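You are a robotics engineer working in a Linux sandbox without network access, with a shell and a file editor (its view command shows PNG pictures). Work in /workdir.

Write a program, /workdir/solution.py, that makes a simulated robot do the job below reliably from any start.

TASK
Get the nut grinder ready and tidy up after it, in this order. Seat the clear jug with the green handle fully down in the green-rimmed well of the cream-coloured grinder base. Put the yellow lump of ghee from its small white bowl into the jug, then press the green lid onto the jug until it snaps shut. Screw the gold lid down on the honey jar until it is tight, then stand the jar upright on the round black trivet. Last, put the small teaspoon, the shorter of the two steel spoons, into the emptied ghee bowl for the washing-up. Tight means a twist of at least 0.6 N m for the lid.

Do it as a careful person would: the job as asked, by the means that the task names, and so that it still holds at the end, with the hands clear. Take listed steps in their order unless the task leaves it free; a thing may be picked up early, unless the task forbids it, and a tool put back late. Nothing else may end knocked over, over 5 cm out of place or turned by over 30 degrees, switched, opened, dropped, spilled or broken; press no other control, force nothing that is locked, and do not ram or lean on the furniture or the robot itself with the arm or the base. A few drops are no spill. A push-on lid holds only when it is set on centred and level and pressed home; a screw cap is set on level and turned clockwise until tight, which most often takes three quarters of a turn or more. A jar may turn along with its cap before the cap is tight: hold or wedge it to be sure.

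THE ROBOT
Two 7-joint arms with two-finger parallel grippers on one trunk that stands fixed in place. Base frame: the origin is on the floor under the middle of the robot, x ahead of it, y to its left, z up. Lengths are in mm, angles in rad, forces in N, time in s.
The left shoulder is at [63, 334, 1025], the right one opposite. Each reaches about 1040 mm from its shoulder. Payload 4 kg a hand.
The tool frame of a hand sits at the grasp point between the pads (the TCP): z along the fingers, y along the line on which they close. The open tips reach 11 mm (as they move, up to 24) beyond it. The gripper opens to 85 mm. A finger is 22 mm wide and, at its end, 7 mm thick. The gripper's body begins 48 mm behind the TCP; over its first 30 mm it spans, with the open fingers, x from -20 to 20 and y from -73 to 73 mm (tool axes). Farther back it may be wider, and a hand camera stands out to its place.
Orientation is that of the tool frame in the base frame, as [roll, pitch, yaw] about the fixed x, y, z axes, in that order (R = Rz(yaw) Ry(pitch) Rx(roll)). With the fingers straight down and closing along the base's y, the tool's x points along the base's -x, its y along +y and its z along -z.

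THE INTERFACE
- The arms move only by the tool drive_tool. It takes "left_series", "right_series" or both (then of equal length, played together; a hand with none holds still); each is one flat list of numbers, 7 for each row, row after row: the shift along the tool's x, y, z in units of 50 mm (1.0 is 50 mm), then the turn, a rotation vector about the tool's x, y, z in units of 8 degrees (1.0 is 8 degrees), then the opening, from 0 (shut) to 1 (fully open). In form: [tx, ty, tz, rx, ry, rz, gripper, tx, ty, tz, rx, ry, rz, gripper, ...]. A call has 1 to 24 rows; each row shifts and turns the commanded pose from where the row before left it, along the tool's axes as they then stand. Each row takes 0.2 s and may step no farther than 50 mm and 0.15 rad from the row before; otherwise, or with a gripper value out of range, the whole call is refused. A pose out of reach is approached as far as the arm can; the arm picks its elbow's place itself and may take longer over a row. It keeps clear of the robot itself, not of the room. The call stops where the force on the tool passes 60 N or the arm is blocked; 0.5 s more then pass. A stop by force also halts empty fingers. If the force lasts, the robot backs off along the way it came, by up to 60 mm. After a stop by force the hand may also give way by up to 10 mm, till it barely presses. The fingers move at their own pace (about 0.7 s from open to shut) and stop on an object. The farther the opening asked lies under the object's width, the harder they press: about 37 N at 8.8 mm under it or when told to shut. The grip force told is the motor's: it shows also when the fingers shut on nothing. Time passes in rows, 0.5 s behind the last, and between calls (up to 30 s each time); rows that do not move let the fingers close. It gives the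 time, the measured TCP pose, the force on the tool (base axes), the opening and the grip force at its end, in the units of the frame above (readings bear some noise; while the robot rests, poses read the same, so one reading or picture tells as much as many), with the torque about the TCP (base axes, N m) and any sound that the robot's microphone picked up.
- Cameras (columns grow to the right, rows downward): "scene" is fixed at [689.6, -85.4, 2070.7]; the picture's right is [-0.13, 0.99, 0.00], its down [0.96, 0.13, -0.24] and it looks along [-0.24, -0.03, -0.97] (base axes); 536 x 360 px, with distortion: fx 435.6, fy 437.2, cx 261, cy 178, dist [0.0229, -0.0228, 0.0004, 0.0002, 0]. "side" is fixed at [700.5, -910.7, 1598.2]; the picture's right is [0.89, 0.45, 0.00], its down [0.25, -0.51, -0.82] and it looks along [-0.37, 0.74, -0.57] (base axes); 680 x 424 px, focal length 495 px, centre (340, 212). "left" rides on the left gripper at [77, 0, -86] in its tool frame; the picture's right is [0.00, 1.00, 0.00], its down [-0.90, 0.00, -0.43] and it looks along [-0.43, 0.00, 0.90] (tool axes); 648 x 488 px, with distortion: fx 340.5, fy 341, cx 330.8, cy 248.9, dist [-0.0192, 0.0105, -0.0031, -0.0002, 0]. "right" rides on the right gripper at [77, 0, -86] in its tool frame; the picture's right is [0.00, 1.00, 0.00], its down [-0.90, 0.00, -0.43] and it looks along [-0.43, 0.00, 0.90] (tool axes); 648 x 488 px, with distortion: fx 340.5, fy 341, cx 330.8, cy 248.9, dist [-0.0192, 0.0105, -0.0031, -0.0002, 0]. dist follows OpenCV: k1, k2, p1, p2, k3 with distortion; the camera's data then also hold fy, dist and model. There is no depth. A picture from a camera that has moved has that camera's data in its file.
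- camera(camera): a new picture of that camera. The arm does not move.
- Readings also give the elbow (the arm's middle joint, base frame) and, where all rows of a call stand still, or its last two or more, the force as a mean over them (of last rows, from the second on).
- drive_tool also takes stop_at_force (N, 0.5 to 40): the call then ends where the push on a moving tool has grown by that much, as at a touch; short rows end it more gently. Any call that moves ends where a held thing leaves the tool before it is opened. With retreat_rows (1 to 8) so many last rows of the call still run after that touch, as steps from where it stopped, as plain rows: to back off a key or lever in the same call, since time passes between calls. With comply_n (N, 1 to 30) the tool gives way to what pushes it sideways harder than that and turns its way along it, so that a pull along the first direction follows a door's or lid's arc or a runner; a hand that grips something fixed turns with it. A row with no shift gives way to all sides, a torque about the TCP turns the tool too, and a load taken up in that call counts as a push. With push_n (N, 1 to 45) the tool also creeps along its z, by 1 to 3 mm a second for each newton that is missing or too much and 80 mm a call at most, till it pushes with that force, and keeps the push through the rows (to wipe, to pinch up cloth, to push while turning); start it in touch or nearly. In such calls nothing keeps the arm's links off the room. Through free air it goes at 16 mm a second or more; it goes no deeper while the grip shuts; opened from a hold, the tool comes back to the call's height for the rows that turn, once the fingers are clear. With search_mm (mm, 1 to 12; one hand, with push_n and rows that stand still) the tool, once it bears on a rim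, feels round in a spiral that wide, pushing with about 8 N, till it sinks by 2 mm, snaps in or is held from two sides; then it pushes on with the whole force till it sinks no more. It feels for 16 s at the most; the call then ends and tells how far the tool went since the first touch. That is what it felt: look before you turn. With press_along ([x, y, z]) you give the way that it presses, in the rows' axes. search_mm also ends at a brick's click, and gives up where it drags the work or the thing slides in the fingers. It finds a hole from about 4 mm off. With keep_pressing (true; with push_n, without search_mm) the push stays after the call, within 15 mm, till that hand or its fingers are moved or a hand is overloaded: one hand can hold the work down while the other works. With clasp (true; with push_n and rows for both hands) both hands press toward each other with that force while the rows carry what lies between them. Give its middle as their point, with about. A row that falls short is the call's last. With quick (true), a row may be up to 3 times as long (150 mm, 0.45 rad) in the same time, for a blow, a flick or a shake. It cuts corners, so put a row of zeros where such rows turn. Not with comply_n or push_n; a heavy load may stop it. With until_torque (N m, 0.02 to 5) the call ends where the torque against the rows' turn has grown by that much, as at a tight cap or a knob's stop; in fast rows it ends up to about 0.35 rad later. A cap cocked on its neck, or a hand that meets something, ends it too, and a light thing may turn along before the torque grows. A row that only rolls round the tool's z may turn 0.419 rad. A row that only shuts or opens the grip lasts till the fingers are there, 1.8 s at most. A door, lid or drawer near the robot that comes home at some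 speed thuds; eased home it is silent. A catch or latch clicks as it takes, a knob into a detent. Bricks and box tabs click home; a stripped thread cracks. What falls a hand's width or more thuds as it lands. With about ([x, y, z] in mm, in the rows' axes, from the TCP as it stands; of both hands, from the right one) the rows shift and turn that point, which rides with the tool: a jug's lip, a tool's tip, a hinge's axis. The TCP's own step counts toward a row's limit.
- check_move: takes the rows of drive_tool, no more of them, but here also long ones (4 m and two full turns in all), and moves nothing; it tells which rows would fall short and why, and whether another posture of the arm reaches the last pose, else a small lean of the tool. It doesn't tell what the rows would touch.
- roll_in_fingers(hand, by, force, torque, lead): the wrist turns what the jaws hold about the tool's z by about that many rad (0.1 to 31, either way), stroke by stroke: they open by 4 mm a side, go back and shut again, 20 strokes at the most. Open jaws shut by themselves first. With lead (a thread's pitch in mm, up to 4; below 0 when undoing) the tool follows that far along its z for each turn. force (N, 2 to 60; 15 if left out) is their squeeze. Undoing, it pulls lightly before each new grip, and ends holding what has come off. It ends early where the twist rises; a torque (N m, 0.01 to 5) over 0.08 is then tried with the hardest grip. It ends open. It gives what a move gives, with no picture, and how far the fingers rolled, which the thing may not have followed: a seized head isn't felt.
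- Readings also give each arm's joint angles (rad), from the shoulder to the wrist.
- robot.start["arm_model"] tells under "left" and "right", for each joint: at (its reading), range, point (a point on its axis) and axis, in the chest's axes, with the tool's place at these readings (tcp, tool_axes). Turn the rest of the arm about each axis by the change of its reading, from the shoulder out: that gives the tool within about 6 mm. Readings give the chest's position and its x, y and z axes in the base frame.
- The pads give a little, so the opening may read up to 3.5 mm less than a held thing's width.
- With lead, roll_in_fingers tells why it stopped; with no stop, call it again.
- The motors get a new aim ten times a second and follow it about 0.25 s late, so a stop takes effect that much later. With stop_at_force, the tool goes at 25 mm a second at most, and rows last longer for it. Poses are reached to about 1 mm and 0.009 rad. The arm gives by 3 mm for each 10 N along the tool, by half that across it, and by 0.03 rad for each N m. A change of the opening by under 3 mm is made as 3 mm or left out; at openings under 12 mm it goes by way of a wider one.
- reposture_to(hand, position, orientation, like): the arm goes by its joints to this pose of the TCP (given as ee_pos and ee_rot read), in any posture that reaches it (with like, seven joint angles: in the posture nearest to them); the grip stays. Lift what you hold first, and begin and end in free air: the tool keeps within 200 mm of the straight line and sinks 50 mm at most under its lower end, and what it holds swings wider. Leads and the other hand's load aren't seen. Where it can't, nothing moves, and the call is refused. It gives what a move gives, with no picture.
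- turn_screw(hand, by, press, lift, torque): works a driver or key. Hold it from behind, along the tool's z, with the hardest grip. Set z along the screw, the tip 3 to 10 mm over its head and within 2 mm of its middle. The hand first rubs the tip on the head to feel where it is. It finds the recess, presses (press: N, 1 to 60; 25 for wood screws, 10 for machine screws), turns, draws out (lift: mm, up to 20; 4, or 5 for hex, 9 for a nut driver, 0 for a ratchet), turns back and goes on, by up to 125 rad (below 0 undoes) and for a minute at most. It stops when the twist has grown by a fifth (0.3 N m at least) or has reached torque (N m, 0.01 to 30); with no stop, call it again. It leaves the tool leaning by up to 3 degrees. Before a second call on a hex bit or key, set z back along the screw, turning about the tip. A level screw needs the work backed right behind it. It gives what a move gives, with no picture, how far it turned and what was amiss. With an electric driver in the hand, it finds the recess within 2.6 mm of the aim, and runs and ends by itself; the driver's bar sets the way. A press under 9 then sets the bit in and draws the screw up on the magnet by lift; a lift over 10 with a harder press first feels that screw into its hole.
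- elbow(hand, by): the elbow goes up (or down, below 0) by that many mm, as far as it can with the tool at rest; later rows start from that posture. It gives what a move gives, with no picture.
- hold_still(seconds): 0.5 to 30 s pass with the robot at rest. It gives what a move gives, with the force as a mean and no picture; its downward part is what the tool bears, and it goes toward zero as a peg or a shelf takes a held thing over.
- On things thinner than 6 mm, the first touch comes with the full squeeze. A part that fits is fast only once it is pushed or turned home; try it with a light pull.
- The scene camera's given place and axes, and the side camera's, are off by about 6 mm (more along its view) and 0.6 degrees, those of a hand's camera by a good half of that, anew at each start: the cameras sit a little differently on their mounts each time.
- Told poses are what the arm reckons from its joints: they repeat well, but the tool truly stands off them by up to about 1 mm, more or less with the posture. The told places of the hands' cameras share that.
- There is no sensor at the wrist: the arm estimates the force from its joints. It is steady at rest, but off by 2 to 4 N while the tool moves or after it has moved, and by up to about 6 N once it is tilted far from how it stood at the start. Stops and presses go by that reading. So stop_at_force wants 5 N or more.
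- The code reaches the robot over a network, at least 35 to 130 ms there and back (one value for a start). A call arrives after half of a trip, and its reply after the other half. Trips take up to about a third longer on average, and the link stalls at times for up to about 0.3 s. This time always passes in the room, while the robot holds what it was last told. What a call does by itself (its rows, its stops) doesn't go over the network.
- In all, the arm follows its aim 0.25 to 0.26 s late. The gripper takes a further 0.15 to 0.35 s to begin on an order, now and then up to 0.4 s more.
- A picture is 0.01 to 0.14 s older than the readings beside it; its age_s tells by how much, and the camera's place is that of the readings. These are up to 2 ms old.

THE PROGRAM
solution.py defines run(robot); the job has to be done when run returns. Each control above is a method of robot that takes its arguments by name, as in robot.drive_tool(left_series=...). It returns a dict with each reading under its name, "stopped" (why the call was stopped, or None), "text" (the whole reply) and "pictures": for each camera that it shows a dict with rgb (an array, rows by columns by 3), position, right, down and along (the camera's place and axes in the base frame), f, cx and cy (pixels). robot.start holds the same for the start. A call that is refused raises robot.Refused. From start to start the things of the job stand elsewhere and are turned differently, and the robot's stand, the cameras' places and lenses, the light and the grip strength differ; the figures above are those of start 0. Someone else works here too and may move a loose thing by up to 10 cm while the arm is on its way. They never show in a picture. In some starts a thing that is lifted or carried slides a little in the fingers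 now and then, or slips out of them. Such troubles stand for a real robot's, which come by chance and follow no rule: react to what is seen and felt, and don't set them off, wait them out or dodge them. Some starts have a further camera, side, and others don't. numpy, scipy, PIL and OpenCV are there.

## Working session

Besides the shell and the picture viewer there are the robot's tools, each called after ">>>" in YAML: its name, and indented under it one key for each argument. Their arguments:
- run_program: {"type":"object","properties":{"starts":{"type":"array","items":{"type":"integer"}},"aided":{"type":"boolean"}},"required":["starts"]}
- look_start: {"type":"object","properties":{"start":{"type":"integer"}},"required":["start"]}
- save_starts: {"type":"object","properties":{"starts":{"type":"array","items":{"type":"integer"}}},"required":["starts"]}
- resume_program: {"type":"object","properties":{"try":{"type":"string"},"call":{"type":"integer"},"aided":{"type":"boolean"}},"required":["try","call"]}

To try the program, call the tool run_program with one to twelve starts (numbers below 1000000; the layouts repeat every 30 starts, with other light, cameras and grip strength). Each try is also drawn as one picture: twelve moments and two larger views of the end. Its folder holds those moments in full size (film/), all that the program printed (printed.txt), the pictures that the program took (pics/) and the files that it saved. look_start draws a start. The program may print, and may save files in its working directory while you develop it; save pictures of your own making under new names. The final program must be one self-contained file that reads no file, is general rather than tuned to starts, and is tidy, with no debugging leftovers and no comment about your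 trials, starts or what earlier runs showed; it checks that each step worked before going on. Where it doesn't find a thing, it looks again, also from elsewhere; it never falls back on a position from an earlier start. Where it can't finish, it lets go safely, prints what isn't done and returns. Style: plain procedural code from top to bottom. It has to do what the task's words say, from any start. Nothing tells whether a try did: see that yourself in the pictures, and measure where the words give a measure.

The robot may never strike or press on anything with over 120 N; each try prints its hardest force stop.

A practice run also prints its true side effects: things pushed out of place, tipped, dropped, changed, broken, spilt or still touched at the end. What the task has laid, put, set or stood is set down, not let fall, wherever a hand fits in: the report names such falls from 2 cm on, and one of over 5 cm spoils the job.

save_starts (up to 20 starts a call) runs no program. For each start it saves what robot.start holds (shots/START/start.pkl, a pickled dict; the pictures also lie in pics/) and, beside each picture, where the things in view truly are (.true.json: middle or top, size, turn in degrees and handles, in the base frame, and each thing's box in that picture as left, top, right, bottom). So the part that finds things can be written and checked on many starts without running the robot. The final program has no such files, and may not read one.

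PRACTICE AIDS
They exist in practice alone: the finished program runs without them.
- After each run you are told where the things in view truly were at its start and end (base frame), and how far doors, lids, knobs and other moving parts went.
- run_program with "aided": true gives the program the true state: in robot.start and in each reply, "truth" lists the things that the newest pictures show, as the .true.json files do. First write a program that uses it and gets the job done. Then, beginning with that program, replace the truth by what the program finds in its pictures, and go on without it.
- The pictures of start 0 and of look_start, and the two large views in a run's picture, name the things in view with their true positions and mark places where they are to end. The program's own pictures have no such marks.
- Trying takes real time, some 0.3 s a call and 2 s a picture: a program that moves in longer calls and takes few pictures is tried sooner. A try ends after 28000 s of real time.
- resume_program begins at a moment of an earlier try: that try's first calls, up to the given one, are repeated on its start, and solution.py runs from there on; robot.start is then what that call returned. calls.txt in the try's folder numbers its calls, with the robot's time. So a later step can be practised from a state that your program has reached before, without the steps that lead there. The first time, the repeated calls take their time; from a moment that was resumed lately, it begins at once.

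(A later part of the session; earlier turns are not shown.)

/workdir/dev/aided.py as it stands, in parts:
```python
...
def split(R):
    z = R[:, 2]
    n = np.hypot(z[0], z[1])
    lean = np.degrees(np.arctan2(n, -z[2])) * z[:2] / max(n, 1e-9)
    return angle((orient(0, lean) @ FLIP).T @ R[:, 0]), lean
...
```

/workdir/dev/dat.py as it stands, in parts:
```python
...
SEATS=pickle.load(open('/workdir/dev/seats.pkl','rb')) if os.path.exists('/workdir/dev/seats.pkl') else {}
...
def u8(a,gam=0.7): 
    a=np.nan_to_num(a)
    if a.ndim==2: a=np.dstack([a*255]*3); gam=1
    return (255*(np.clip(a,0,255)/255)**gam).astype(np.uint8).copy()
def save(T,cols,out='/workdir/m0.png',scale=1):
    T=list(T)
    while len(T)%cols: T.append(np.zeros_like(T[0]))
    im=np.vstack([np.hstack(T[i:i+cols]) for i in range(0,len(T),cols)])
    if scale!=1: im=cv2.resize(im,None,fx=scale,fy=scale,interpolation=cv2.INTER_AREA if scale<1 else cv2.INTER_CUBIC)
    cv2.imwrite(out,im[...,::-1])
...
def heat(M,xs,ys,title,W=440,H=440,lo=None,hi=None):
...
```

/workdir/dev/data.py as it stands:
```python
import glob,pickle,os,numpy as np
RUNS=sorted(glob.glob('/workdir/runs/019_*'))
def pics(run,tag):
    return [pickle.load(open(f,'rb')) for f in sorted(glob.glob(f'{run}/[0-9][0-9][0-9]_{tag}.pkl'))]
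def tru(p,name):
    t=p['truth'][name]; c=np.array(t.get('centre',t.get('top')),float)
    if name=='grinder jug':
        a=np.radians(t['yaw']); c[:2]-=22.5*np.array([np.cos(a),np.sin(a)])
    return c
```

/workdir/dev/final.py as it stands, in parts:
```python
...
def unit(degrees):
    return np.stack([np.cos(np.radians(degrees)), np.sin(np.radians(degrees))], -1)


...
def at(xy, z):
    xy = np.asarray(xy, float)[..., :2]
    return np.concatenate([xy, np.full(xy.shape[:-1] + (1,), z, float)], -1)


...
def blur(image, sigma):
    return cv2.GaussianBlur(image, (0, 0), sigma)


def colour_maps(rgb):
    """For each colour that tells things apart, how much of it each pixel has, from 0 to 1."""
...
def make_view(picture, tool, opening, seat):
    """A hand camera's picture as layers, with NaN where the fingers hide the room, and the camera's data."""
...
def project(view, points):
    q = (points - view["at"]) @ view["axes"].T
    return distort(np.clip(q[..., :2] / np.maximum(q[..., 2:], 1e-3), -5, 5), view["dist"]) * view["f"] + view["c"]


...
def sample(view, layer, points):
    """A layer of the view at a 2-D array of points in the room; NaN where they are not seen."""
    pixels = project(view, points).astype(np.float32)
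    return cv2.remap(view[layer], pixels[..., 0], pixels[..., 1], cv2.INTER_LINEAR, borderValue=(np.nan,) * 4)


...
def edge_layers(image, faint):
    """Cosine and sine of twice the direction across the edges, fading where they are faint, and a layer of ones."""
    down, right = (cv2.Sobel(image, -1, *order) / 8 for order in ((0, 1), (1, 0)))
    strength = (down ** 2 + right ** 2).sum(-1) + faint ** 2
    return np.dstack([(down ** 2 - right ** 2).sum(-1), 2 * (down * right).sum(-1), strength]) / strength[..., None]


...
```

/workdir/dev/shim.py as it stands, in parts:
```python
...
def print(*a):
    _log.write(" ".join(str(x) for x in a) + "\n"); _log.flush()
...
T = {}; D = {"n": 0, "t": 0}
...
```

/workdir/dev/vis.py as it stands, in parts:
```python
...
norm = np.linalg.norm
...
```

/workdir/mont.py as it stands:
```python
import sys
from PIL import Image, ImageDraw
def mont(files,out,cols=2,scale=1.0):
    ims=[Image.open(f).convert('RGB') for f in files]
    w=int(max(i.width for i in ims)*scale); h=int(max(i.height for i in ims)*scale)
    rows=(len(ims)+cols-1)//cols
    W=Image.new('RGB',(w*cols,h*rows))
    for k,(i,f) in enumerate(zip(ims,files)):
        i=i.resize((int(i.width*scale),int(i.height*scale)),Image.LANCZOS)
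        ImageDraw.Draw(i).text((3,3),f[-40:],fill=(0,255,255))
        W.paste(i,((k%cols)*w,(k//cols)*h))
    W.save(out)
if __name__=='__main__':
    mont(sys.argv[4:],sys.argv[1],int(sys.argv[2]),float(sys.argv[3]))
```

```bash
cd /workdir; awk '/===== close_jar/{f=1} f' runs/021_start105/log.txt | cut -c1-220 | grep -v " r n[12] " | head -120
```

```text
===== close_jar
  FIT survey #31 trivet [358.8 341. ] foot 0 turn 0 score 1.09 err [-0.2  1. ]
194.6 r n9 [350.9, -461.7, 1200.2] F[0.7, 0.8, 0.6] w85.2 f0.2 tw-0.07 J[-0.3, 0.0, 0.1, 1.3, -0.0, 1.8, 0.0] 
196.8 l n4 [294.7, 339.4, 1183.7] F[-0.7, 1.1, 0.5] w85.2 f0.0 tw-0.06 J[-0.1, -0.3, -0.0, 1.7, -0.0, 1.6, 0.0] 
  FIT look #32 trivet [358.8 340.8] foot 0 turn 0 score 1.13 err [-0.2  0.8]
  FIT survey #32 gold lid [409.7 161. ] foot 0 turn 0 score 1.42 err [-0.3  1. ]
203.0 l n4 [349.9, 462.9, 1199.7] F[-0.2, -0.7, 1.0] w85.2 f0.2 tw-0.07 J[-0.3, 0.0, 0.2, 1.3, -0.0, 1.8, 0.0] 
207.1 r n14 [385.0, 125.0, 1172.7] F[-0.3, 0.8, 0.9] w85.2 f0.1 tw-0.05 J[0.6, 0.4, -0.6, 1.1, 0.3, 1.4, -0.2] 
  FIT look #33 gold lid [409.1 160.8] foot 0 turn 0 score 1.54 err [-0.9  0.8]
  FIT survey #33 jar [300.9 163.7] foot 0 turn 0 score 0.65 err [-0.1  0.7]
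211.1 r n3 [281.8, 123.6, 1172.0] F[-0.3, -0.4, -0.3] w85.2 f0.1 tw-0.04 J[0.6, 0.3, -0.7, 1.3, 0.2, 1.3, -0.2] 
  FIT look #34 honey [299.8 163.4] foot 0 turn 0 score 1.21 err [-1.2  0.4]
213.8 r n5 [408.2, 160.6, 1164.8] F[-0.2, 0.7, 1.3] w76.5 f0.1 tw-0.03 J[0.8, 0.7, -0.5, 0.5, 0.3, 1.8, -0.4] 
215.6 r n5 [408.3, 160.9, 976.6] F[-0.6, 0.3, 1.7] w76.5 f0.0 tw0.01 J[0.8, 0.8, -0.5, 0.9, 0.3, 1.5, -0.5] 
  FIT close #35 gold lid [409.6 160.1] foot 0 turn 0 score 1.46 err [-0.4  0.1]
218.9 r n12 [408.5, 160.5, 920.5] F[0.2, 1.3, 0.9] w76.5 f0.1 tw-0.03 J[0.7, 0.8, -0.5, 1.0, 0.4, 1.3, -0.5] 
  FIT close #36 gold lid [409.4 160.2] foot 0 turn 0 score 1.40 err [-0.6  0.2]
222.9 r n3 [408.7, 160.5, 945.1] F[0.8, 1.2, 0.0] w58.8 f28.3 tw-0.07 J[0.8, 0.8, -0.5, 1.0, 0.3, 1.4, -0.5] 
224.6 r n5 [408.8, 160.8, 1164.5] F[-1.0, 0.9, 0.0] w58.5 f27.6 tw-0.03 J[0.8, 0.7, -0.5, 0.5, 0.3, 1.8, -0.4] 
228.8 r n14 [350.8, -461.1, 1200.1] F[-0.5, 1.3, 0.9] w58.5 f28.3 tw-0.01 J[-0.4, 0.0, 0.1, 1.3, -0.0, 1.8, 0.0] 
  POSTURE left [-0.639, 0.232, -0.049, 1.97, 2.321, -1.873, -0.688]
241.9 l n1 [310.5, 238.1, 1142.6] F[0.2, -2.7, 3.0] w85.2 f0.1 tw-0.08 J[-0.6, 0.2, -0.0, 2.0, 2.3, -1.9, -0.7] 
243.0 l n2 [310.3, 237.6, 1092.4] F[0.0, -2.0, 4.4] w85.2 f0.0 tw-0.07 J[-0.6, 0.3, -0.0, 2.1, 2.4, -1.8, -0.6] 
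247.2 r n13 [275.3, 111.7, 1180.3] F[0.4, -0.2, 0.7] w58.5 f27.7 tw-0.07 J[0.6, 0.4, -0.8, 1.1, 0.3, 1.6, -0.2] 
  FIT look #37 honey [300.4 163.5] foot 0 turn 0 score 1.20 err [-0.6  0.5]
248.3 l n1 [310.2, 237.5, 1092.3] F[-0.6, -1.8, 2.6] w85.2 f0.0 tw-0.07 J[-0.6, 0.3, -0.0, 2.1, 2.4, -1.8, -0.6] 
  FIT close #38 honey [300.4 163.4] foot 0 turn 0 score 1.19 err [-0.6  0.4]
254.1 l n24 [310.5, 237.1, 974.5] F[-0.7, -0.9, 5.1] w85.2 f0.1 tw-0.07 J[-0.6, 0.6, -0.0, 2.2, 2.4, -1.5, -0.3] 
  FIT close #39 honey [300.2 163.4] foot 0 turn 0 score 1.19 err [-0.8  0.4]
256.8 l n9 [305.0, 200.2, 960.8] F[-0.8, -0.6, 4.0] w85.2 f0.1 tw-0.05 J[-0.6, 0.6, -0.1, 2.3, 2.3, -1.4, -0.2] 
  FIT close #40 honey [300.3 163.4] foot 0 turn 0 score 1.18 err [-0.7  0.4]
259.5 l n9 [300.6, 163.3, 947.9] F[-0.2, -0.3, 3.8] w85.2 f0.1 tw0.01 J[-0.5, 0.6, -0.1, 2.3, 2.2, -1.3, -0.2] 
  FIT close #41 honey [300.3 163.3] foot 0 turn 0 score 1.18 err [-0.7  0.3]
261.5 l n1 [300.9, 163.6, 948.0] F[2.5, -0.4, 7.8] w68.5 f28.1 tw0.03 J[-0.5, 0.6, -0.1, 2.3, 2.2, -1.3, -0.2] 
  FIT close #42 honey [299.7 163. ] foot 0 turn 0 score 1.19 err [-1.3  0. ]
267.2 r n20 [300.1, 132.7, 1164.9] F[-0.8, 0.4, 0.7] w58.5 f27.9 tw0.04 J[1.0, 0.6, -0.2, 0.7, 0.1, 1.9, -2.6] 
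269.0 r n5 [299.8, 163.2, 1050.5] F[-0.4, -0.1, 1.5] w58.5 f27.8 tw-0.01 J[1.0, 0.6, -0.2, 1.0, 0.1, 1.5, -2.6] 
270.4 r n3 [299.6, 163.8, 1022.0] F[-0.7, -0.2, 1.8] w58.5 f27.6 tw-0.01 J[1.0, 0.6, -0.3, 1.1, 0.2, 1.4, -2.3] 
273.7 r n13 [299.5, 163.6, 998.4] F[-0.1, 0.9, 3.3] w58.5 f28.1 tw-0.10 J[1.0, 0.6, -0.3, 1.2, 0.2, 1.4, -2.3] 
Setback while trying to screw the gold lid tight on the honey jar: there is nothing underneath to set it on
276.9 r n9 [299.5, 164.0, 1165.2] F[-0.4, 0.9, 0.9] w58.5 f28.3 tw-0.19 J[1.0, 0.7, -0.3, 0.5, 0.2, 2.0, -2.3] 
280.4 r n14 [409.9, 161.1, 1165.4] F[0.7, 0.9, 1.6] w58.5 f27.4 tw-0.08 J[0.8, 0.7, -0.6, 0.5, 0.4, 1.8, -0.4] 
283.5 r n12 [410.3, 162.1, 947.3] F[-0.7, -3.2, 21.8] w58.5 f27.9 tw-0.01 J[0.7, 0.8, -0.6, 1.0, 0.4, 1.4, -0.5] 
284.9 r n8 [410.9, 162.3, 946.3] F[0.4, -0.7, 2.7] w58.5 f27.3 tw-0.10 J[0.7, 0.8, -0.6, 1.0, 0.4, 1.4, -0.5] ['stopped in row 4 (right hand): the force on the tool changed by as much as was asked (hand on the other arm)
287.8 r n4 [411.8, 160.1, 1006.6] F[0.6, 0.3, -1.0] w76.5 f0.1 tw-0.07 J[0.7, 0.8, -0.6, 0.9, 0.4, 1.5, -0.4] 
289.2 r n4 [414.7, 153.8, 1165.7] F[-0.3, 0.6, -0.6] w76.5 f0.1 tw-0.03 J[0.7, 0.7, -0.6, 0.6, 0.3, 1.8, -0.4] 
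292.7 r n14 [356.6, -471.1, 1174.5] F[-0.2, -0.1, -0.3] w76.5 f0.1 tw-0.12 J[-0.5, 0.1, 0.0, 1.4, -0.0, 1.7, 0.0] 
294.0 l n1 [300.9, 164.2, 947.3] F[-0.7, -1.4, 3.9] w84.8 f0.1 tw-0.10 J[-0.5, 0.7, -0.1, 2.3, 2.2, -1.3, -0.2] 
295.4 l n4 [309.2, 221.0, 966.0] F[-0.3, -2.2, 3.0] w84.8 f0.1 tw-0.04 J[-0.6, 0.6, -0.1, 2.2, 2.3, -1.4, -0.3] 
297.1 l n5 [308.5, 220.8, 1165.2] F[-0.9, -1.1, 1.3] w84.8 f0.1 tw-0.17 J[-0.6, 0.2, -0.1, 2.0, 2.3, -1.9, -0.8] 
While clearing the left hand: it found no way there; nothing moved
===== close_jar
302.2 l n22 [296.5, 338.5, 1182.8] F[0.1, -0.9, 1.3] w84.8 f0.0 tw-0.14 J[-0.8, -0.3, -0.4, 1.6, 3.0, -1.7, -2.8] 
  FIT look #43 trivet [359.  341.1] foot 0 turn 0 score 1.12 err [0.  1.1]
  POSTURE left [-0.557, 0.03, -0.134, 1.337, 0.005, 1.773, -0.003]
322.2 r n14 [390.0, 117.8, 1172.0] F[-0.2, 0.7, -0.3] w85.2 f0.0 tw-0.05 J[0.5, 0.4, -0.6, 1.1, 0.2, 1.3, -0.1] 
  FIT look #44 gold lid [410.7 163.9] foot 0 turn 0 score 1.52 err [-0.3  0.9]
324.6 r n3 [287.0, 117.2, 1172.7] F[0.0, 0.1, 0.0] w85.2 f0.1 tw-0.04 J[0.5, 0.2, -0.8, 1.3, 0.2, 1.3, -0.1] 
  FIT look #45 honey [299.7 163.7] foot 0 turn 0 score 1.21 err [-0.3  0.7]
327.4 r n5 [416.5, 156.9, 1165.0] F[0.4, -0.1, 1.0] w76.5 f0.1 tw0.00 J[0.8, 0.7, -0.5, 0.6, 0.3, 1.8, -0.4] 
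329.1 r n5 [412.6, 165.0, 978.1] F[-1.0, 1.3, 1.3] w76.5 f0.3 tw-0.01 J[0.7, 0.8, -0.5, 0.9, 0.4, 1.4, -0.4] 
  FIT close #46 gold lid [411.2 163.1] foot 0 turn 0 score 1.47 err [0.2 0.1]
332.2 r n11 [412.0, 166.8, 921.2] F[0.2, -1.1, 0.4] w76.5 f0.1 tw0.04 J[0.7, 0.9, -0.5, 1.1, 0.4, 1.3, -0.5] 
  FIT close #47 gold lid [410.8 163.2] foot 0 turn 0 score 1.45 err [-0.2  0.2]
336.5 r n3 [413.2, 166.0, 945.4] F[-1.1, 1.2, 0.0] w58.8 f28.6 tw0.04 J[0.7, 0.8, -0.5, 1.0, 0.4, 1.4, -0.5] 
338.1 r n5 [416.5, 156.1, 1165.2] F[0.9, -0.3, -1.7] w58.8 f28.9 tw-0.02 J[0.8, 0.7, -0.5, 0.6, 0.3, 1.8, -0.4] 
342.3 r n14 [356.6, -469.0, 1174.0] F[-0.7, 1.6, 0.7] w58.8 f28.4 tw0.01 J[-0.4, 0.1, 0.1, 1.4, -0.0, 1.7, 0.0] 
  POSTURE left [-0.602, 0.232, -0.007, 1.97, 2.321, -1.881, -0.681]
355.6 l n1 [310.0, 238.1, 1142.1] F[0.5, -0.9, 1.5] w84.8 f0.1 tw-0.12 J[-0.6, 0.2, -0.0, 2.0, 2.3, -1.9, -0.7] 
356.7 l n2 [309.8, 237.3, 1092.2] F[-1.2, -1.1, 3.3] w84.8 f0.1 tw-0.17 J[-0.6, 0.3, -0.1, 2.1, 2.4, -1.8, -0.6] 
360.7 r n13 [281.0, 103.2, 1181.0] F[0.6, 0.9, 1.0] w58.8 f28.6 tw-0.11 J[0.5, 0.3, -0.8, 1.2, 0.3, 1.5, -0.2] 
  FIT look #48 honey [300.  163.5] foot 0 turn 0 score 1.16 err [0.  0.5]
361.9 l n1 [309.9, 237.4, 1092.6] F[-0.8, -0.3, 3.3] w84.8 f0.1 tw-0.13 J[-0.6, 0.3, -0.1, 2.1, 2.4, -1.8, -0.6] 
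  FIT close #49 honey [299.9 163.3] foot 0 turn 0 score 1.17 err [-0.1  0.3]
367.6 l n24 [310.1, 237.4, 974.6] F[-0.2, -1.4, 5.0] w84.8 f0.1 tw-0.07 J[-0.6, 0.6, -0.0, 2.2, 2.4, -1.5, -0.3] 
  FIT close #50 honey [299.6 163.4] foot 0 turn 0 score 1.21 err [-0.4  0.4]
370.0 l n8 [305.2, 199.9, 961.0] F[-0.1, 0.4, 3.1] w84.8 f0.0 tw-0.08 J[-0.6, 0.6, -0.1, 2.3, 2.3, -1.4, -0.3] 
  FIT close #51 honey [299.6 163.4] foot 0 turn 0 score 1.21 err [-0.4  0.4]
372.8 l n9 [299.8, 163.0, 947.6] F[-0.1, 0.9, 3.1] w84.8 f0.1 tw-0.08 J[-0.5, 0.6, -0.1, 2.3, 2.2, -1.3, -0.2] 
  FIT close #52 honey [299.5 163.4] foot 0 turn 0 score 1.22 err [-0.5  0.4]
374.8 l n1 [300.1, 163.3, 947.6] F[0.6, 0.7, 3.6] w68.0 f29.0 tw-0.05 J[-0.5, 0.6, -0.1, 2.3, 2.2, -1.3, -0.2] 
  FIT close #53 honey [299.6 163.5] foot 0 turn 0 score 1.19 err [-0.4  0.5]
381.3 r n20 [305.4, 125.9, 1165.5] F[0.5, 0.4, 0.8] w58.8 f28.1 tw-0.06 J[0.9, 0.5, -0.3, 0.8, 0.1, 1.8, -2.6] 
383.0 r n5 [303.3, 161.3, 1052.2] F[0.7, 0.3, 1.4] w58.8 f28.1 tw-0.03 J[1.0, 0.6, -0.2, 1.1, 0.1, 1.5, -2.6] 
384.2 r n3 [305.6, 160.5, 1026.4] F[-0.8, 0.0, 1.8] w58.8 f27.9 tw-0.14 J[0.9, 0.6, -0.3, 1.2, 0.2, 1.4, -2.3] 
386.5 r n13 [305.5, 160.2, 1016.7] F[-0.1, -1.0, 2.3] w58.8 f28.4 tw-0.11 J[0.9, 0.6, -0.3, 1.2, 0.2, 1.3, -2.3] ['stopped in row 8 (right hand): the force on the tool changed by as much as was asked; the commanded pose 
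390.2 r n13 [307.5, 160.2, 1016.7] F[0.2, 1.1, 2.4] w58.8 f27.6 tw-0.06 J[0.9, 0.6, -0.3, 1.2, 0.2, 1.3, -2.3] ['stopped in row 7 (right hand): the force on the tool changed by as much as was asked; the commanded pose no
393.9 r n13 [306.0, 161.6, 1016.6] F[0.0, 0.7, 2.6] w58.8 f27.8 tw-0.07 J[0.9, 0.6, -0.3, 1.2, 0.2, 1.4, -2.3] ['stopped in row 7 (right hand): the force on the tool changed by as much as was asked; the commanded pose no
397.9 r n13 [305.1, 161.4, 1016.6] F[0.3, 0.3, 1.8] w58.8 f27.5 tw-0.07 J[0.9, 0.6, -0.3, 1.2, 0.2, 1.3, -2.3] ['stopped in row 7 (right hand): the force on the tool changed by as much as was asked; the commanded pose no
401.9 r n13 [303.2, 160.1, 1014.8] F[0.1, 0.6, 0.6] w58.8 f27.9 tw-0.08 J[0.9, 0.6, -0.3, 1.2, 0.2, 1.3, -2.3] ['stopped in row 8 (right hand): the force on the tool changed by as much as was asked; the commanded pose no
415.5 r n6 [303.9, 162.3, 1004.4] F[0.4, 0.0, 1.1] w68.5 f0.1 tw-0.04 J[0.9, 0.6, -0.3, 1.2, 0.1, 1.3, -2.3] 
427.3 r n6 [303.4, 162.4, 1004.1] F[-0.9, 0.6, 1.5] w67.5 f0.0 tw-0.07 J[0.9, 0.6, -0.3, 1.2, 0.1, 1.3, -2.3] 
439.2 r n6 [303.2, 162.5, 1003.9] F[-0.4, 0.0, 0.2] w67.5 f0.0 tw-0.03 J[0.9, 0.6, -0.3, 1.2, 0.1, 1.3, -2.3] 
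451.0 r n6 [303.4, 161.6, 1003.7] F[-0.5, 0.7, 1.0] w68.8 f0.1 tw-0.13 J[0.9, 0.6, -0.3, 1.2, 0.1, 1.3, -2.3] 
462.9 r n6 [302.5, 162.3, 1004.0] F[-1.3, -0.1, 1.7] w68.5 f0.1 tw-0.15 J[1.0, 0.6, -0.3, 1.2, 0.1, 1.3, -2.3] 
474.8 r n6 [302.5, 162.7, 1003.8] F[0.2, -0.1, 0.5] w68.5 f0.1 tw0.04 J[1.0, 0.6, -0.2, 1.2, 0.1, 1.3, -2.3] 
487.0 r n6 [302.6, 162.2, 1003.5] F[-0.2, 1.3, -0.4] w68.5 f0.0 tw-0.15 J[1.0, 0.6, -0.2, 1.2, 0.1, 1.3, -2.3] 
498.5 r n6 [302.4, 162.8, 1003.5] F[-0.8, -0.7, -0.6] w68.0 f0.1 tw-0.18 J[1.0, 0.6, -0.2, 1.2, 0.1, 1.3, -2.2] 
510.7 r n6 [303.3, 162.7, 1004.0] F[-0.1, 1.8, 0.0] w68.0 f0.0 tw-0.12 J[1.0, 0.6, -0.2, 1.2, 0.0, 1.3, -2.2] 
524.7 r n3 [303.7, 160.6, 1044.5] F[-1.4, 1.0, -0.2] w68.8 f0.1 tw-0.04 J[1.1, 0.6, -0.1, 1.1, -0.0, 1.5, -2.6] 
===== stand_jar
525.9 r n3 [305.8, 155.3, 1164.5] F[-0.1, 1.7, 0.2] w68.5 f0.2 tw0.06 J[1.1, 0.6, -0.0, 0.6, -0.0, 1.9, -2.6] 
529.6 r n14 [359.2, -471.9, 1171.7] F[-0.2, 1.2, -0.3] w68.8 f0.1 tw0.11 J[0.0, 0.1, 0.6, 1.4, -0.1, 1.7, 0.1] 
  POSTURE right [-0.239, 0.023, 0.197, 1.342, -0.002, 1.78, 0.014]
534.1 l n4 [299.7, 163.1, 979.9] F[-2.8, -0.5, 4.4] w64.8 f28.7 tw-0.05 J[-0.5, 0.5, -0.1, 2.3, 2.2, -1.3, -0.3] 
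537.6 l n11 [358.4, 340.7, 984.3] F[-2.8, -2.4, 16.8] w53.5 f28.3 tw-0.12 J[-0.7, 0.7, 0.0, 1.8, 2.5, -1.7, -0.4] 
542.2 r n16 [277.5, 154.6, 1165.7] F[-0.1, -0.6, 1.0] w85.2 f0.1 tw-0.14 J[0.6, 0.1, -0.7, 1.5, 0.2, 0.9, -0.1] 
  FIT close #54 trivet [363.2 336.9] foot 0 turn 0 score 0.26 err [ -7.8 -47.1]
  FIT look #54 trivet [371.1 384.9] foot 0 turn 0 score 0.61 err [0.1 0.9]
547.2 r n16 [349.9, -461.6, 1199.9] F[-1.0, 1.0, 0.7] w85.2 f0.1 tw-0.08 J[-0.2, 0.0, 0.2, 1.3, -0.0, 1.8, 0.0] 
548.1 l n1 [358.6, 341.0, 984.5] F[-2.6, -1.8, 17.5] w53.2 f26.2 tw-0.10 J[-0.7, 0.7, 0.0, 1.8, 2.5, -1.7, -0.4] 
550.0 l n3 [369.9, 383.0, 983.6] F[-2.0, -5.8, 13.1] w41.5 f27.3 tw-0.07 J[-0.8, 0.8, 0.0, 1.7, 2.5, -1.8, -0.4] 
551.2 l n13 [370.3, 383.6, 986.0] F[0.0, -0.7, 10.8] w38.8 f21.3 tw-0.16 J[-0.8, 0.8, 0.0, 1.7, 2.5, -1.8, -0.4] ['stopped in row 3 (left hand): the force on the tool changed by as much as was asked; the commanded pose n
Setback while trying to stand the jar on the trivet: the jar does not come to stand where it should
553.2 l n12 [341.8, 295.1, 992.3] F[0.0, -0.8, 13.5] w0.0 f19.0 tw-0.07 J[-0.7, 0.6, -0.0, 2.0, 2.4, -1.6, -0.4] ['stopped in row 6 (left hand): the held thing left the tool; the commanded pose is now the measured one']
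While clearing the left hand: stopped in row 6 (left hand): the held thing left the tool; the commanded pose is now the measured one
===== stand_jar
554.3 l n2 [341.7, 294.3, 989.5] F[1.4, 0.8, 44.1] w0.0 f19.2 tw-0.11 J[-0.7, 0.7, -0.0, 2.0, 2.4, -1.6, -0.3] 
555.9 l n6 [366.2, 370.9, 974.5] F[-1.5, -1.9, 4.2] w0.0 f20.8 tw-0.18 J[-0.7, 0.8, 0.0, 1.7, 2.5, -1.8, -0.4] ['stopped in row 6 (left hand): the held thing left the tool; the commanded pose is now the measured one']
Setback while trying to stand the jar on the trivet: stopped in row 6 (left hand): the held thing left the tool; the commanded pose is now the measured one
```

```bash
cd /workdir; cat pk2.py; ls runs/021_start105/*.pkl | sed -n 30,56p | xargs -n1 basename | tr '\n' ' '; grep -n "" runs/021_start105/calls.txt | sed -n 150,200p | cut -c1-250
```

```text
import pickle,sys,glob
from PIL import Image
from mont import mont
# pk2.py cols scale run:tag[:k] ...
fs=[]
for a in sys.argv[3:]:
    q=a.split(':'); run=glob.glob('/workdir/runs/'+q[0])[0]
    L=sorted(glob.glob(f'{run}/[0-9][0-9][0-9]_{q[1]}.pkl'))
    for f in (L if len(q)<3 else [L[int(q[2])]]):
        n='/tmp/'+run.split('/')[-1]+'_'+f.split('/')[-1][:-4]+'.png'
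        Image.fromarray(pickle.load(open(f,'rb'))['rgb']).save(n); fs.append(n)
mont(fs,'/workdir/m0.png',int(sys.argv[1]),float(sys.argv[2]))
030_close_jug.pkl 031_follow.pkl 032_follow.pkl 033_follow.pkl 034_follow.pkl 035_confirm.pkl 036_confirm.pkl 037_follow.pkl 038_confirm.pkl 039_confirm.pkl 040_confirm.pkl 041_confirm.pkl 042_look.pkl 043_follow.pkl 044_follow.pkl 045_follow.pkl 046_confirm.pkl 047_confirm.pkl 048_follow.pkl 049_confirm.pkl 050_confirm.pkl 051_confirm.pkl 052_confirm.pkl 053_look.pkl 054_watch.pkl 055_follow.pkl 056_follow.pkl 150:150 283.5 s drive_tool
151:151 284.9 s drive_tool
152:152 286.3 s drive_tool
153:153 287.8 s drive_tool
154:154 289.2 s drive_tool
155:155 292.7 s drive_tool
156:156 294.0 s drive_tool
157:157 295.4 s drive_tool
158:158 297.1 s drive_tool
159:159 302.2 s drive_tool
160:160 302.4 s camera
161:161 317.9 s reposture_to
162:162 322.2 s drive_tool
163:163 322.3 s camera
164:164 324.6 s drive_tool
165:165 324.8 s camera
166:166 327.4 s drive_tool
167:167 329.1 s drive_tool
168:168 329.3 s camera
169:169 332.2 s drive_tool
170:170 332.4 s camera
171:171 334.4 s drive_tool
172:172 336.5 s drive_tool
173:173 338.1 s drive_tool
174:174 342.3 s drive_tool
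175:175 354.8 s reposture_to
176:176 355.6 s drive_tool
177:177 356.7 s drive_tool
178:178 360.7 s drive_tool
179:179 360.8 s camera
180:180 361.9 s drive_tool
181:181 362.0 s camera
182:182 367.6 s drive_tool
183:183 367.7 s camera
184:184 370.0 s drive_tool
185:185 370.2 s camera
186:186 372.8 s drive_tool
187:187 372.9 s camera
188:188 374.8 s drive_tool
189:189 376.4 s drive_tool
190:190 376.6 s camera
191:191 381.3 s drive_tool
192:192 383.0 s drive_tool
193:193 384.2 s drive_tool
194:194 386.5 s drive_tool
195:195 387.4 s drive_tool
196:196 388.2 s drive_tool
197:197 390.2 s drive_tool
198:198 391.1 s drive_tool
199:199 391.9 s drive_tool
200:200 393.9 s drive_tool
```

```bash
cd /workdir; python pk2.py 2 1.0 021_start105:confirm:-1 >/dev/null; python - <<'E'
import pickle
from PIL import Image
from mont import mont
fs=[]
for f in ['021_start105/037_follow','021_start105/042_look','021_start105/048_follow','021_start0/046_look']:
    d=pickle.load(open(f'/workdir/runs/{f}.pkl','rb'))
    n='/tmp/'+f.replace('/','_')+'.png'; Image.fromarray(d['rgb']).save(n); fs.append(n)
    print(f, d['pose'][0], d['truth'].get('lid'))
mont(fs,'/workdir/m0.png',2,1.0)
E
```

```text
021_start105/037_follow [ 275.3  111.7 1180.3] {'name': 'lid', 'centre': [276.0, 112.0, 1177.0], 'size': [60.0, 59.0, 14.0], 'yaw': 116.0, 'tilt': 12, 'foot_top_z': [1162.0, 1193.0]}
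021_start105/042_look [ 275.4  111.8 1180. ] {'name': 'lid', 'centre': [276.0, 113.0, 1177.0], 'size': [60.0, 59.0, 14.0], 'yaw': 116.0, 'tilt': 12, 'foot_top_z': [1161.0, 1193.0]}
021_start105/048_follow [ 281.   103.2 1181. ] {'name': 'lid', 'centre': [281.0, 103.0, 1166.0], 'size': [60.0, 59.0, 14.0], 'yaw': 115.0, 'tilt': 12, 'foot_top_z': [1151.0, 1181.0]}
021_start0/046_look [ 404.     3.1 1179.9] {'name': 'lid', 'centre': [406.0, 6.0, 1167.0], 'size': [60.0, 59.0, 14.0], 'yaw': 87.0, 'tilt': 12, 'foot_top_z': [1151.0, 1182.0]}
```

View /workdir/m0.png

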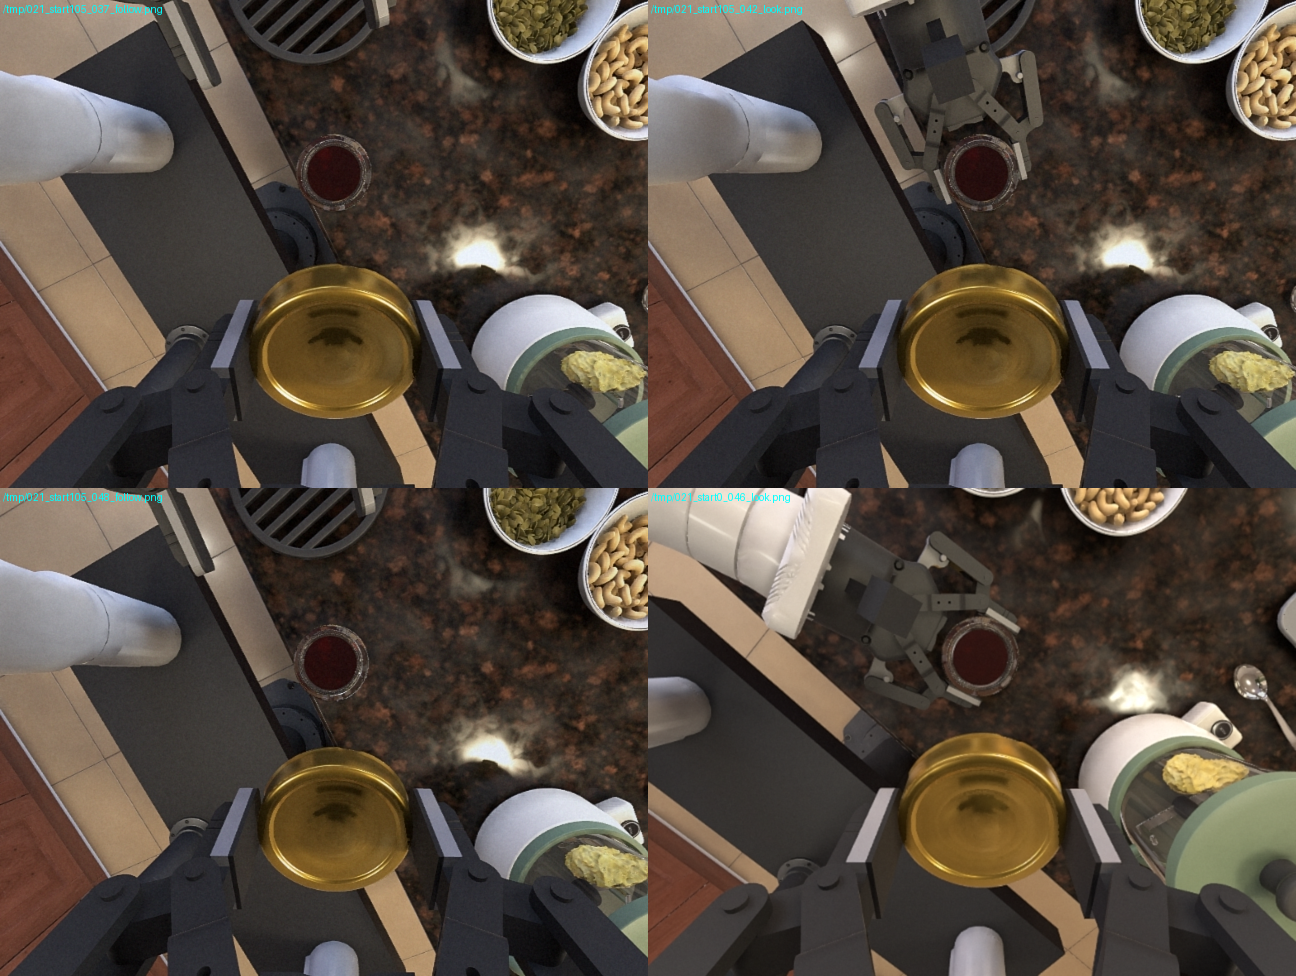

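```bash
cd /workdir; cat dev/dat.py | head -40; ls runs/ | tail -30; ls runs/019_start117 | head -40
```

```text
import glob,pickle,os,numpy as np
import vis
from vis import *
from data import RUNS,pics,tru
SEATS=pickle.load(open('/workdir/dev/seats.pkl','rb')) if os.path.exists('/workdir/dev/seats.pkl') else {}
def views(run,tag,raw=False):
    out=[]
    for p in pics(run,tag):
        v=make_view(p,p['pose'],p['width'],np.zeros(6) if raw else SEATS[(run,p['hand'])]); v['truth']=p['truth']; v['hand']=p['hand']; v['raw']=p['rgb']; out.append(v)
    return out
def u8(a,gam=0.7): 
    a=np.nan_to_num(a)
    if a.ndim==2: a=np.dstack([a*255]*3); gam=1
    return (255*(np.clip(a,0,255)/255)**gam).astype(np.uint8).copy()
def save(T,cols,out='/workdir/m0.png',scale=1):
    T=list(T)
    while len(T)%cols: T.append(np.zeros_like(T[0]))
    im=np.vstack([np.hstack(T[i:i+cols]) for i in range(0,len(T),cols)])
    if scale!=1: im=cv2.resize(im,None,fx=scale,fy=scale,interpolation=cv2.INTER_AREA if scale<1 else cv2.INTER_CUBIC)
    cv2.imwrite(out,im[...,::-1])
np.set_printoptions(suppress=True,precision=2,linewidth=200)
def heat(M,xs,ys,title,W=440,H=440,lo=None,hi=None):
    lo=M.min() if lo is None else lo; hi=M.max() if hi is None else hi
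    im=cv2.applyColorMap(cv2.resize((np.clip((M-lo)/(hi-lo),0,1)*255).astype(np.uint8)[::-1],(W,H),interpolation=cv2.INTER_NEAREST),cv2.COLORMAP_TURBO)[...,::-1].copy()
    im=cv2.copyMakeBorder(im,20,20,30,5,cv2.BORDER_CONSTANT,value=(255,255,255))
    cv2.putText(im,f'{title} {lo:.2f}..{hi:.2f}',(30,14),0,0.5,(0,0,0),1)
    st=5 if xs[-1]-xs[0]<50 else 10
    for x in np.arange(np.ceil(xs[0]/st)*st,xs[-1],st):
        u=int(30+W*((x-xs[0])/(xs[1]-xs[0])+0.5)/len(xs)); cv2.line(im,(u,20),(u,H+24),(0,0,0),1); cv2.putText(im,f'{x:.0f}',(u-8,H+36),0,0.4,(0,0,0),1)
    st=5 if ys[-1]-ys[0]<50 else 10
    for y in np.arange(np.ceil(ys[0]/st)*st,ys[-1],st):
        u=int(20+H-H*((y-ys[0])/(ys[1]-ys[0])+0.5)/len(ys)); cv2.line(im,(26,u),(W+30,u),(0,0,0),1); cv2.putText(im,f'{y:.0f}',(0,u+4),0,0.4,(0,0,0),1)
    return im
007_start0
008_start0
009_start0
010_start0
011_start3
012_start3
013_start3
014_start3
015_start3
016_start0
017_start1
017_start10
017_start11
017_start4
018_start10
019_start102
019_start104
019_start105
019_start107
019_start108
019_start109
019_start110
019_start111
019_start112
019_start117
019_start119
019_start125
020_start105
021_start0
021_start105
001_survey_right.pkl
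002_survey_right.pkl
003_survey_right.pkl
004_survey_right.pkl
005_survey_right.pkl
006_survey_right.pkl
007_survey_left.pkl
008_survey_left.pkl
009_survey_left.pkl
010_survey_left.pkl
011_survey_left.pkl
012_survey_left.pkl
013_well.pkl
014_jug.pkl
015_jug_pre.pkl
016_jug_grip.pkl
017_jug_up.pkl
018_jug_over.pkl
019_jug_down.pkl
020_jug_seated.pkl
021_jug_seated.pkl
022_ghee.pkl
023_ghee_pre.pkl
024_ghee_up.pkl
025_ghee_over.pkl
026_ghee_let.pkl
027_ghee_in.pkl
028_jug_filled.pkl
029_glid.pkl
030_glid_pre.pkl
031_glid_grip.pkl
032_glid_up.pkl
033_glid_over.pkl
034_glid_on.pkl
035_trivet.pkl
036_jar.pkl
037_lid.pkl
038_lid_pre.pkl
039_lid_grip.pkl
040_lid_up.pkl
```

```bash
cd /workdir/dev; cat data.py | head -30; ls ../runs/019_start117 | tail -22 | tr '\n' ' '; cat > h1.py <<'E'
import pickle,glob,numpy as np,cv2,sys
sys.path.insert(0,'/workdir/dev')
from final import *
from dat import save,u8,SEATS
np.set_printoptions(suppress=True,precision=1,linewidth=200)
for run in sorted(glob.glob('/workdir/runs/019_*')):
    for f in sorted(glob.glob(run+'/*_lid_grip.pkl')+glob.glob(run+'/*_lid_up.pkl')+glob.glob(run+'/*_jar_held*.pkl')+glob.glob(run+'/*_lid_over.pkl')):
        d=pickle.load(open(f,'rb'))
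        if d['hand']!='right': continue
        p,R=d['pose']; t=d['truth'].get('lid')
        print(f[14:], R.T@(np.array(t['centre'])-p), t['tilt'], d['width'])
E
python h1.py
```

```text
import glob,pickle,os,numpy as np
RUNS=sorted(glob.glob('/workdir/runs/019_*'))
def pics(run,tag):
    return [pickle.load(open(f,'rb')) for f in sorted(glob.glob(f'{run}/[0-9][0-9][0-9]_{tag}.pkl'))]
def tru(p,name):
    t=p['truth'][name]; c=np.array(t.get('centre',t.get('top')),float)
    if name=='grinder jug':
        a=np.radians(t['yaw']); c[:2]-=22.5*np.array([np.cos(a),np.sin(a)])
    return c
050_stroke.pkl 051_stroke.pkl 052_screwed.pkl 053_jar_over.pkl 054_jar_stood.pkl 055_jar_done.pkl 056_bowl.pkl 057_spoon.pkl 058_spoon_pre.pkl 059_spoon_grip.pkl 060_spoon_up.pkl 061_spoon_over.pkl 062_spoon_down.pkl 063_spoon_let.pkl 064_spoon_done.pkl calls.txt film film.png log.txt pics printed.txt solution.py 019_start102/039_lid_grip.pkl [-0.7 -0.  14. ] 1 59.1
019_start102/040_lid_up.pkl [-1.1  0.2 13.3] 1 59.1
019_start104/039_lid_grip.pkl [ 0.2  0.  14.3] 0 59.2
019_start104/040_lid_up.pkl [ 0.3 -0.5 14.3] 0 59.2
019_start105/046_lid_grip.pkl [ 0.2  0.4 13.1] 1 59.5
019_start105/047_lid_up.pkl [-0.  -0.1 13.4] 1 59.5
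019_start107/039_lid_grip.pkl [ 0.1  0.7 12.9] 0 59.3
019_start107/040_lid_up.pkl [ 0.5  0.7 12.9] 0 59.3
019_start108/039_lid_grip.pkl [ 0.  -0.1 13.8] 0 59.2
019_start108/040_lid_up.pkl [ 0.1 -0.7 13.8] 0 59.2
019_start109/046_lid_grip.pkl [-0.4  0.6 13.9] 0 59.2
019_start109/047_lid_up.pkl [-0.5  0.2 13.4] 0 59.2
019_start110/046_lid_grip.pkl [-0.6 -0.6 14.1] 1 59.5
019_start110/047_lid_up.pkl [-0.7  0.3 13.5] 1 59.5
019_start111/039_lid_grip.pkl [ 0.2  0.5 13.9] 1 59.2
019_start111/040_lid_up.pkl [ 0.7  0.  13.7] 1 59.2
019_start112/039_lid_grip.pkl [ 0.   0.8 13.4] 0 59.2
019_start112/040_lid_up.pkl [-0.1  0.9 13.5] 0 59.2
019_start117/039_lid_grip.pkl [ 0.1  0.1 14. ] 1 59.3
019_start117/040_lid_up.pkl [ 0.5  0.1 13.9] 1 59.3
019_start119/039_lid_grip.pkl [ 0.4  0.2 13.8] 0 59.7
019_start119/040_lid_up.pkl [ 0.4 -0.  13.9] 0 59.7
019_start125/039_lid_grip.pkl [-0.2 -0.3 14.5] 1 59.1
019_start125/040_lid_up.pkl [-0.1  0.4 13.5] 1 59.1
```

```bash
cd /workdir/dev; cat > h2.py <<'E'
import pickle,glob,numpy as np,cv2,sys,os
sys.path.insert(0,'/workdir/dev')
from dat import save,u8,SEATS
from final import *
np.set_printoptions(suppress=True,precision=1,linewidth=200)
L=[]
for run in sorted(glob.glob('/workdir/runs/019_*')+glob.glob('/workdir/runs/021_*')):
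    for f in sorted(glob.glob(run+'/0[345]*.pkl')):
        d=pickle.load(open(f,'rb'))
        if d['hand']!='right' or not 57<d['width']<61: continue
        p,R=d['pose']; t=d['truth'].get('lid')
        c=R.T@(np.array(t['centre'])-p)
        if np.linalg.norm(c)>30 or 'stroke' in f: continue
        seat=d.get('seat'); seat=SEATS[(run,'right')] if seat is None else seat
        L.append((f[14:],d,seat,c))
pickle.dump(L,open('goldheld.pkl','wb'))
print(len(L))
T=[]
for f,d,seat,c in L[::4][:20]:
    rgb=np.asarray(d['rgb'],np.float32); g=colour_maps(rgb)['gold']
    im=d['rgb'].copy(); cs,_=cv2.findContours((g>0.5).astype(np.uint8),cv2.RETR_LIST,cv2.CHAIN_APPROX_NONE); cv2.drawContours(im,cs,-1,(255,0,255),1)
    T.append(im[230:440,220:450])
save(T,5,scale=1.2)
E
python h2.py
```

```text
66
```

View /workdir/m0.png

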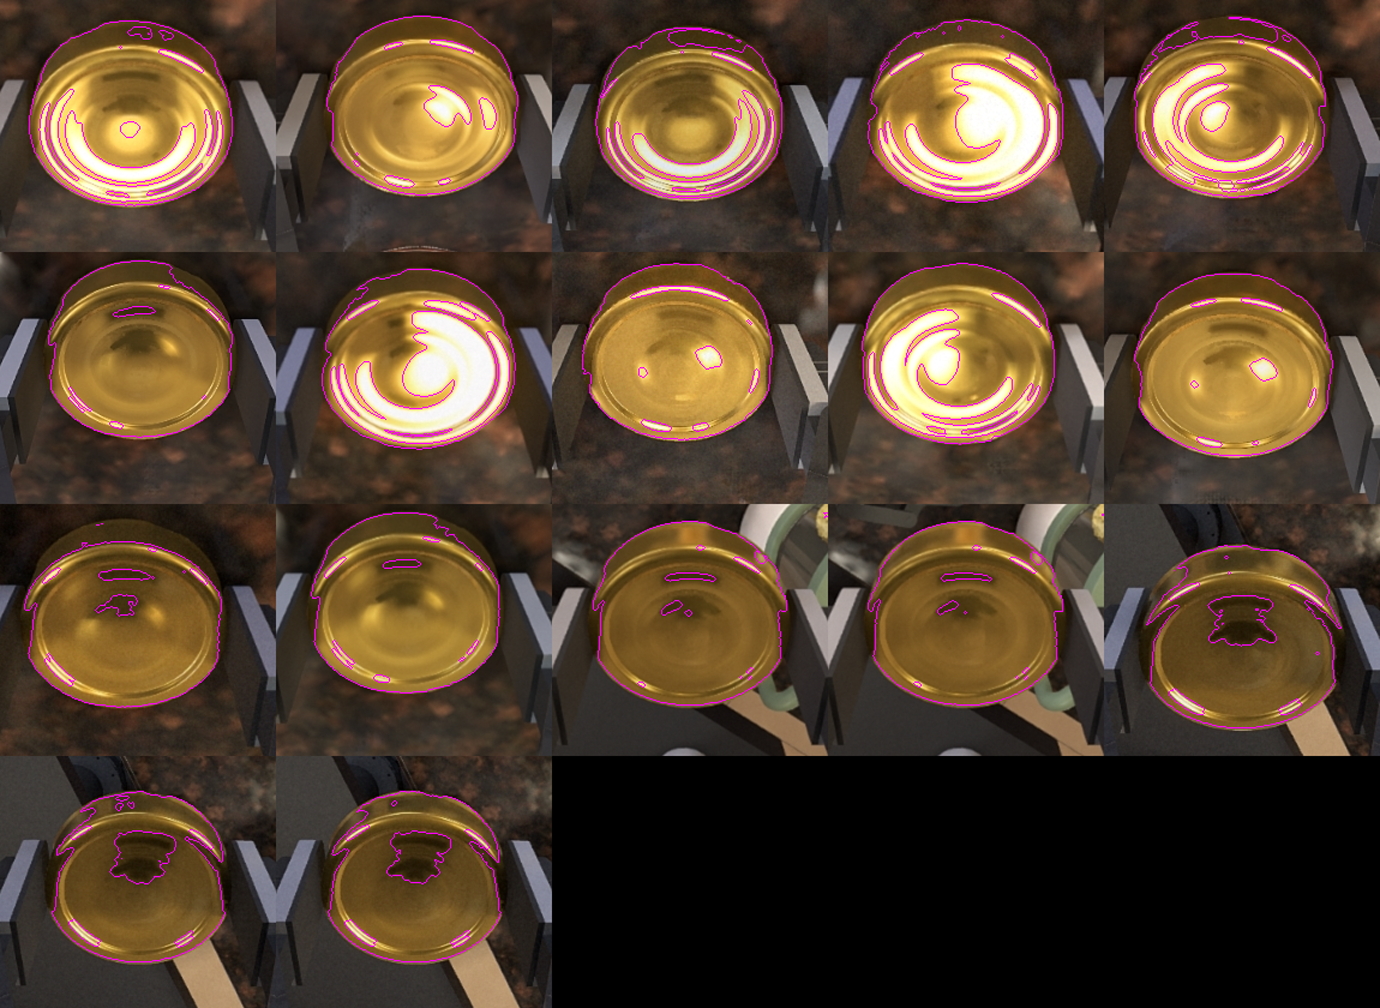

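```bash
cd /workdir/dev; cat > h3.py <<'E'
import pickle,glob,numpy as np,cv2,sys,os
sys.path.insert(0,'/workdir/dev')
from dat import save,u8,SEATS,heat
from final import *
np.set_printoptions(suppress=True,precision=1,linewidth=200)
L=pickle.load(open('goldheld.pkl','rb'))
hs=np.arange(-4,18,0.25); rs=np.arange(8,34,0.25)
M={k:0 for k in ('near','far')}; n=0
for f,d,seat,c in L:
    if c[2]<10 or not ('lid_up' in f or 'jar' in f or '021' in f): continue
    v=make_view(d,d['pose'],d['width'],seat); p,R=d['pose']
    E=edge_layers(blur(v['log'],0.8),0.08); v['edges']=E
    for k,A in (('near',np.arange(-55,56,3)),('far',np.arange(125,236,3))):
        sp=unit(A); 
        P=np.zeros((len(hs),len(rs),len(A),3)); P[...,:2]=rs[None,:,None,None]*sp[None,None]; P[...,2]=(20.8-hs)[:,None,None]
        al=at(sp[:,::-1]*[-1,1],0)
        W=p+P.reshape(-1,len(A),3)@R.T
        t=project(v,W+0.2*al@R.T)-project(v,W); tw=2*np.arctan2(-t[...,1],t[...,0])
        e=sample(v,'edges',W); m=e[...,0]*np.cos(tw)+e[...,1]*np.sin(tw)
        M[k]=M[k]+np.nan_to_num(np.nanmean(m,1)).reshape(len(hs),len(rs))
    n+=1
print(n)
save([heat(M[k]/n,rs,hs,k,W=600,H=500) for k in M],2)
E
python h3.py
```

```text
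24
```

View /workdir/m0.png

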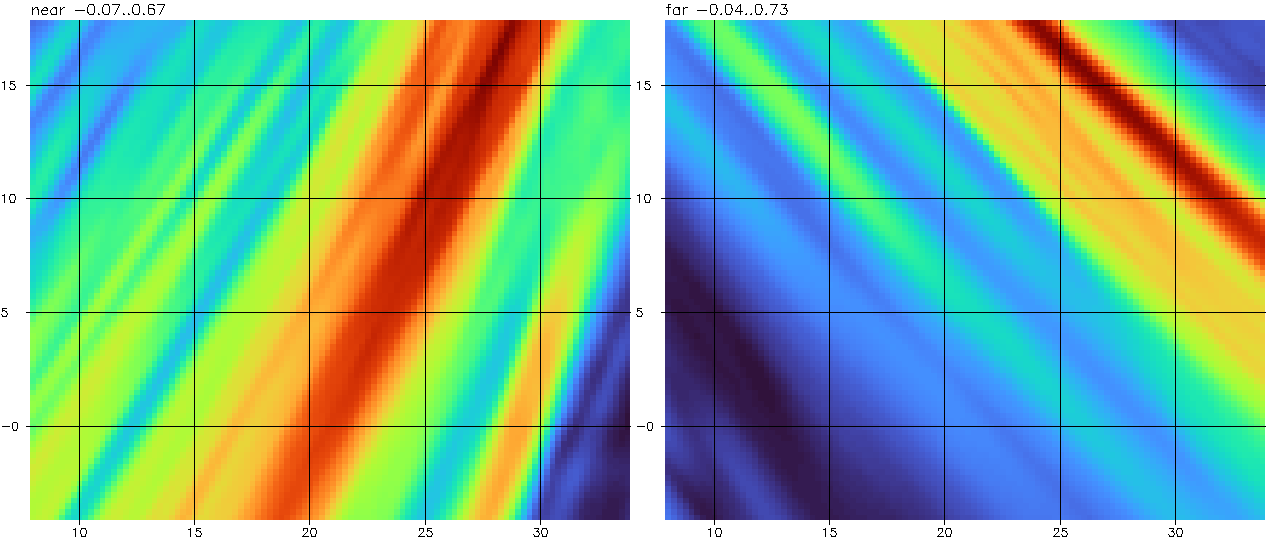

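```bash
cd /workdir/dev; cat > h4.py <<'E'
import pickle,glob,numpy as np,cv2,sys,os
sys.path.insert(0,'/workdir/dev')
from dat import save,u8,SEATS,heat
from final import *
L=pickle.load(open('goldheld.pkl','rb'))
T=[]
for f,d,seat,c in L[1::4][:20]:
    r,g,b=cv2.split(blur(np.asarray(d['rgb'],np.float32),1.0)+4); tint=np.log(g*g/(r*b))
    im=u8(np.clip(tint+0.2,0,1.2)/1.2); cs,_=cv2.findContours((tint>0.25).astype(np.uint8),cv2.RETR_LIST,cv2.CHAIN_APPROX_NONE); cv2.drawContours(im,cs,-1,(255,0,255),1)
    T.append(im[230:440,220:450])
save(T,6,scale=1.0)
E
python h4.py
```

```text
(no output)
```

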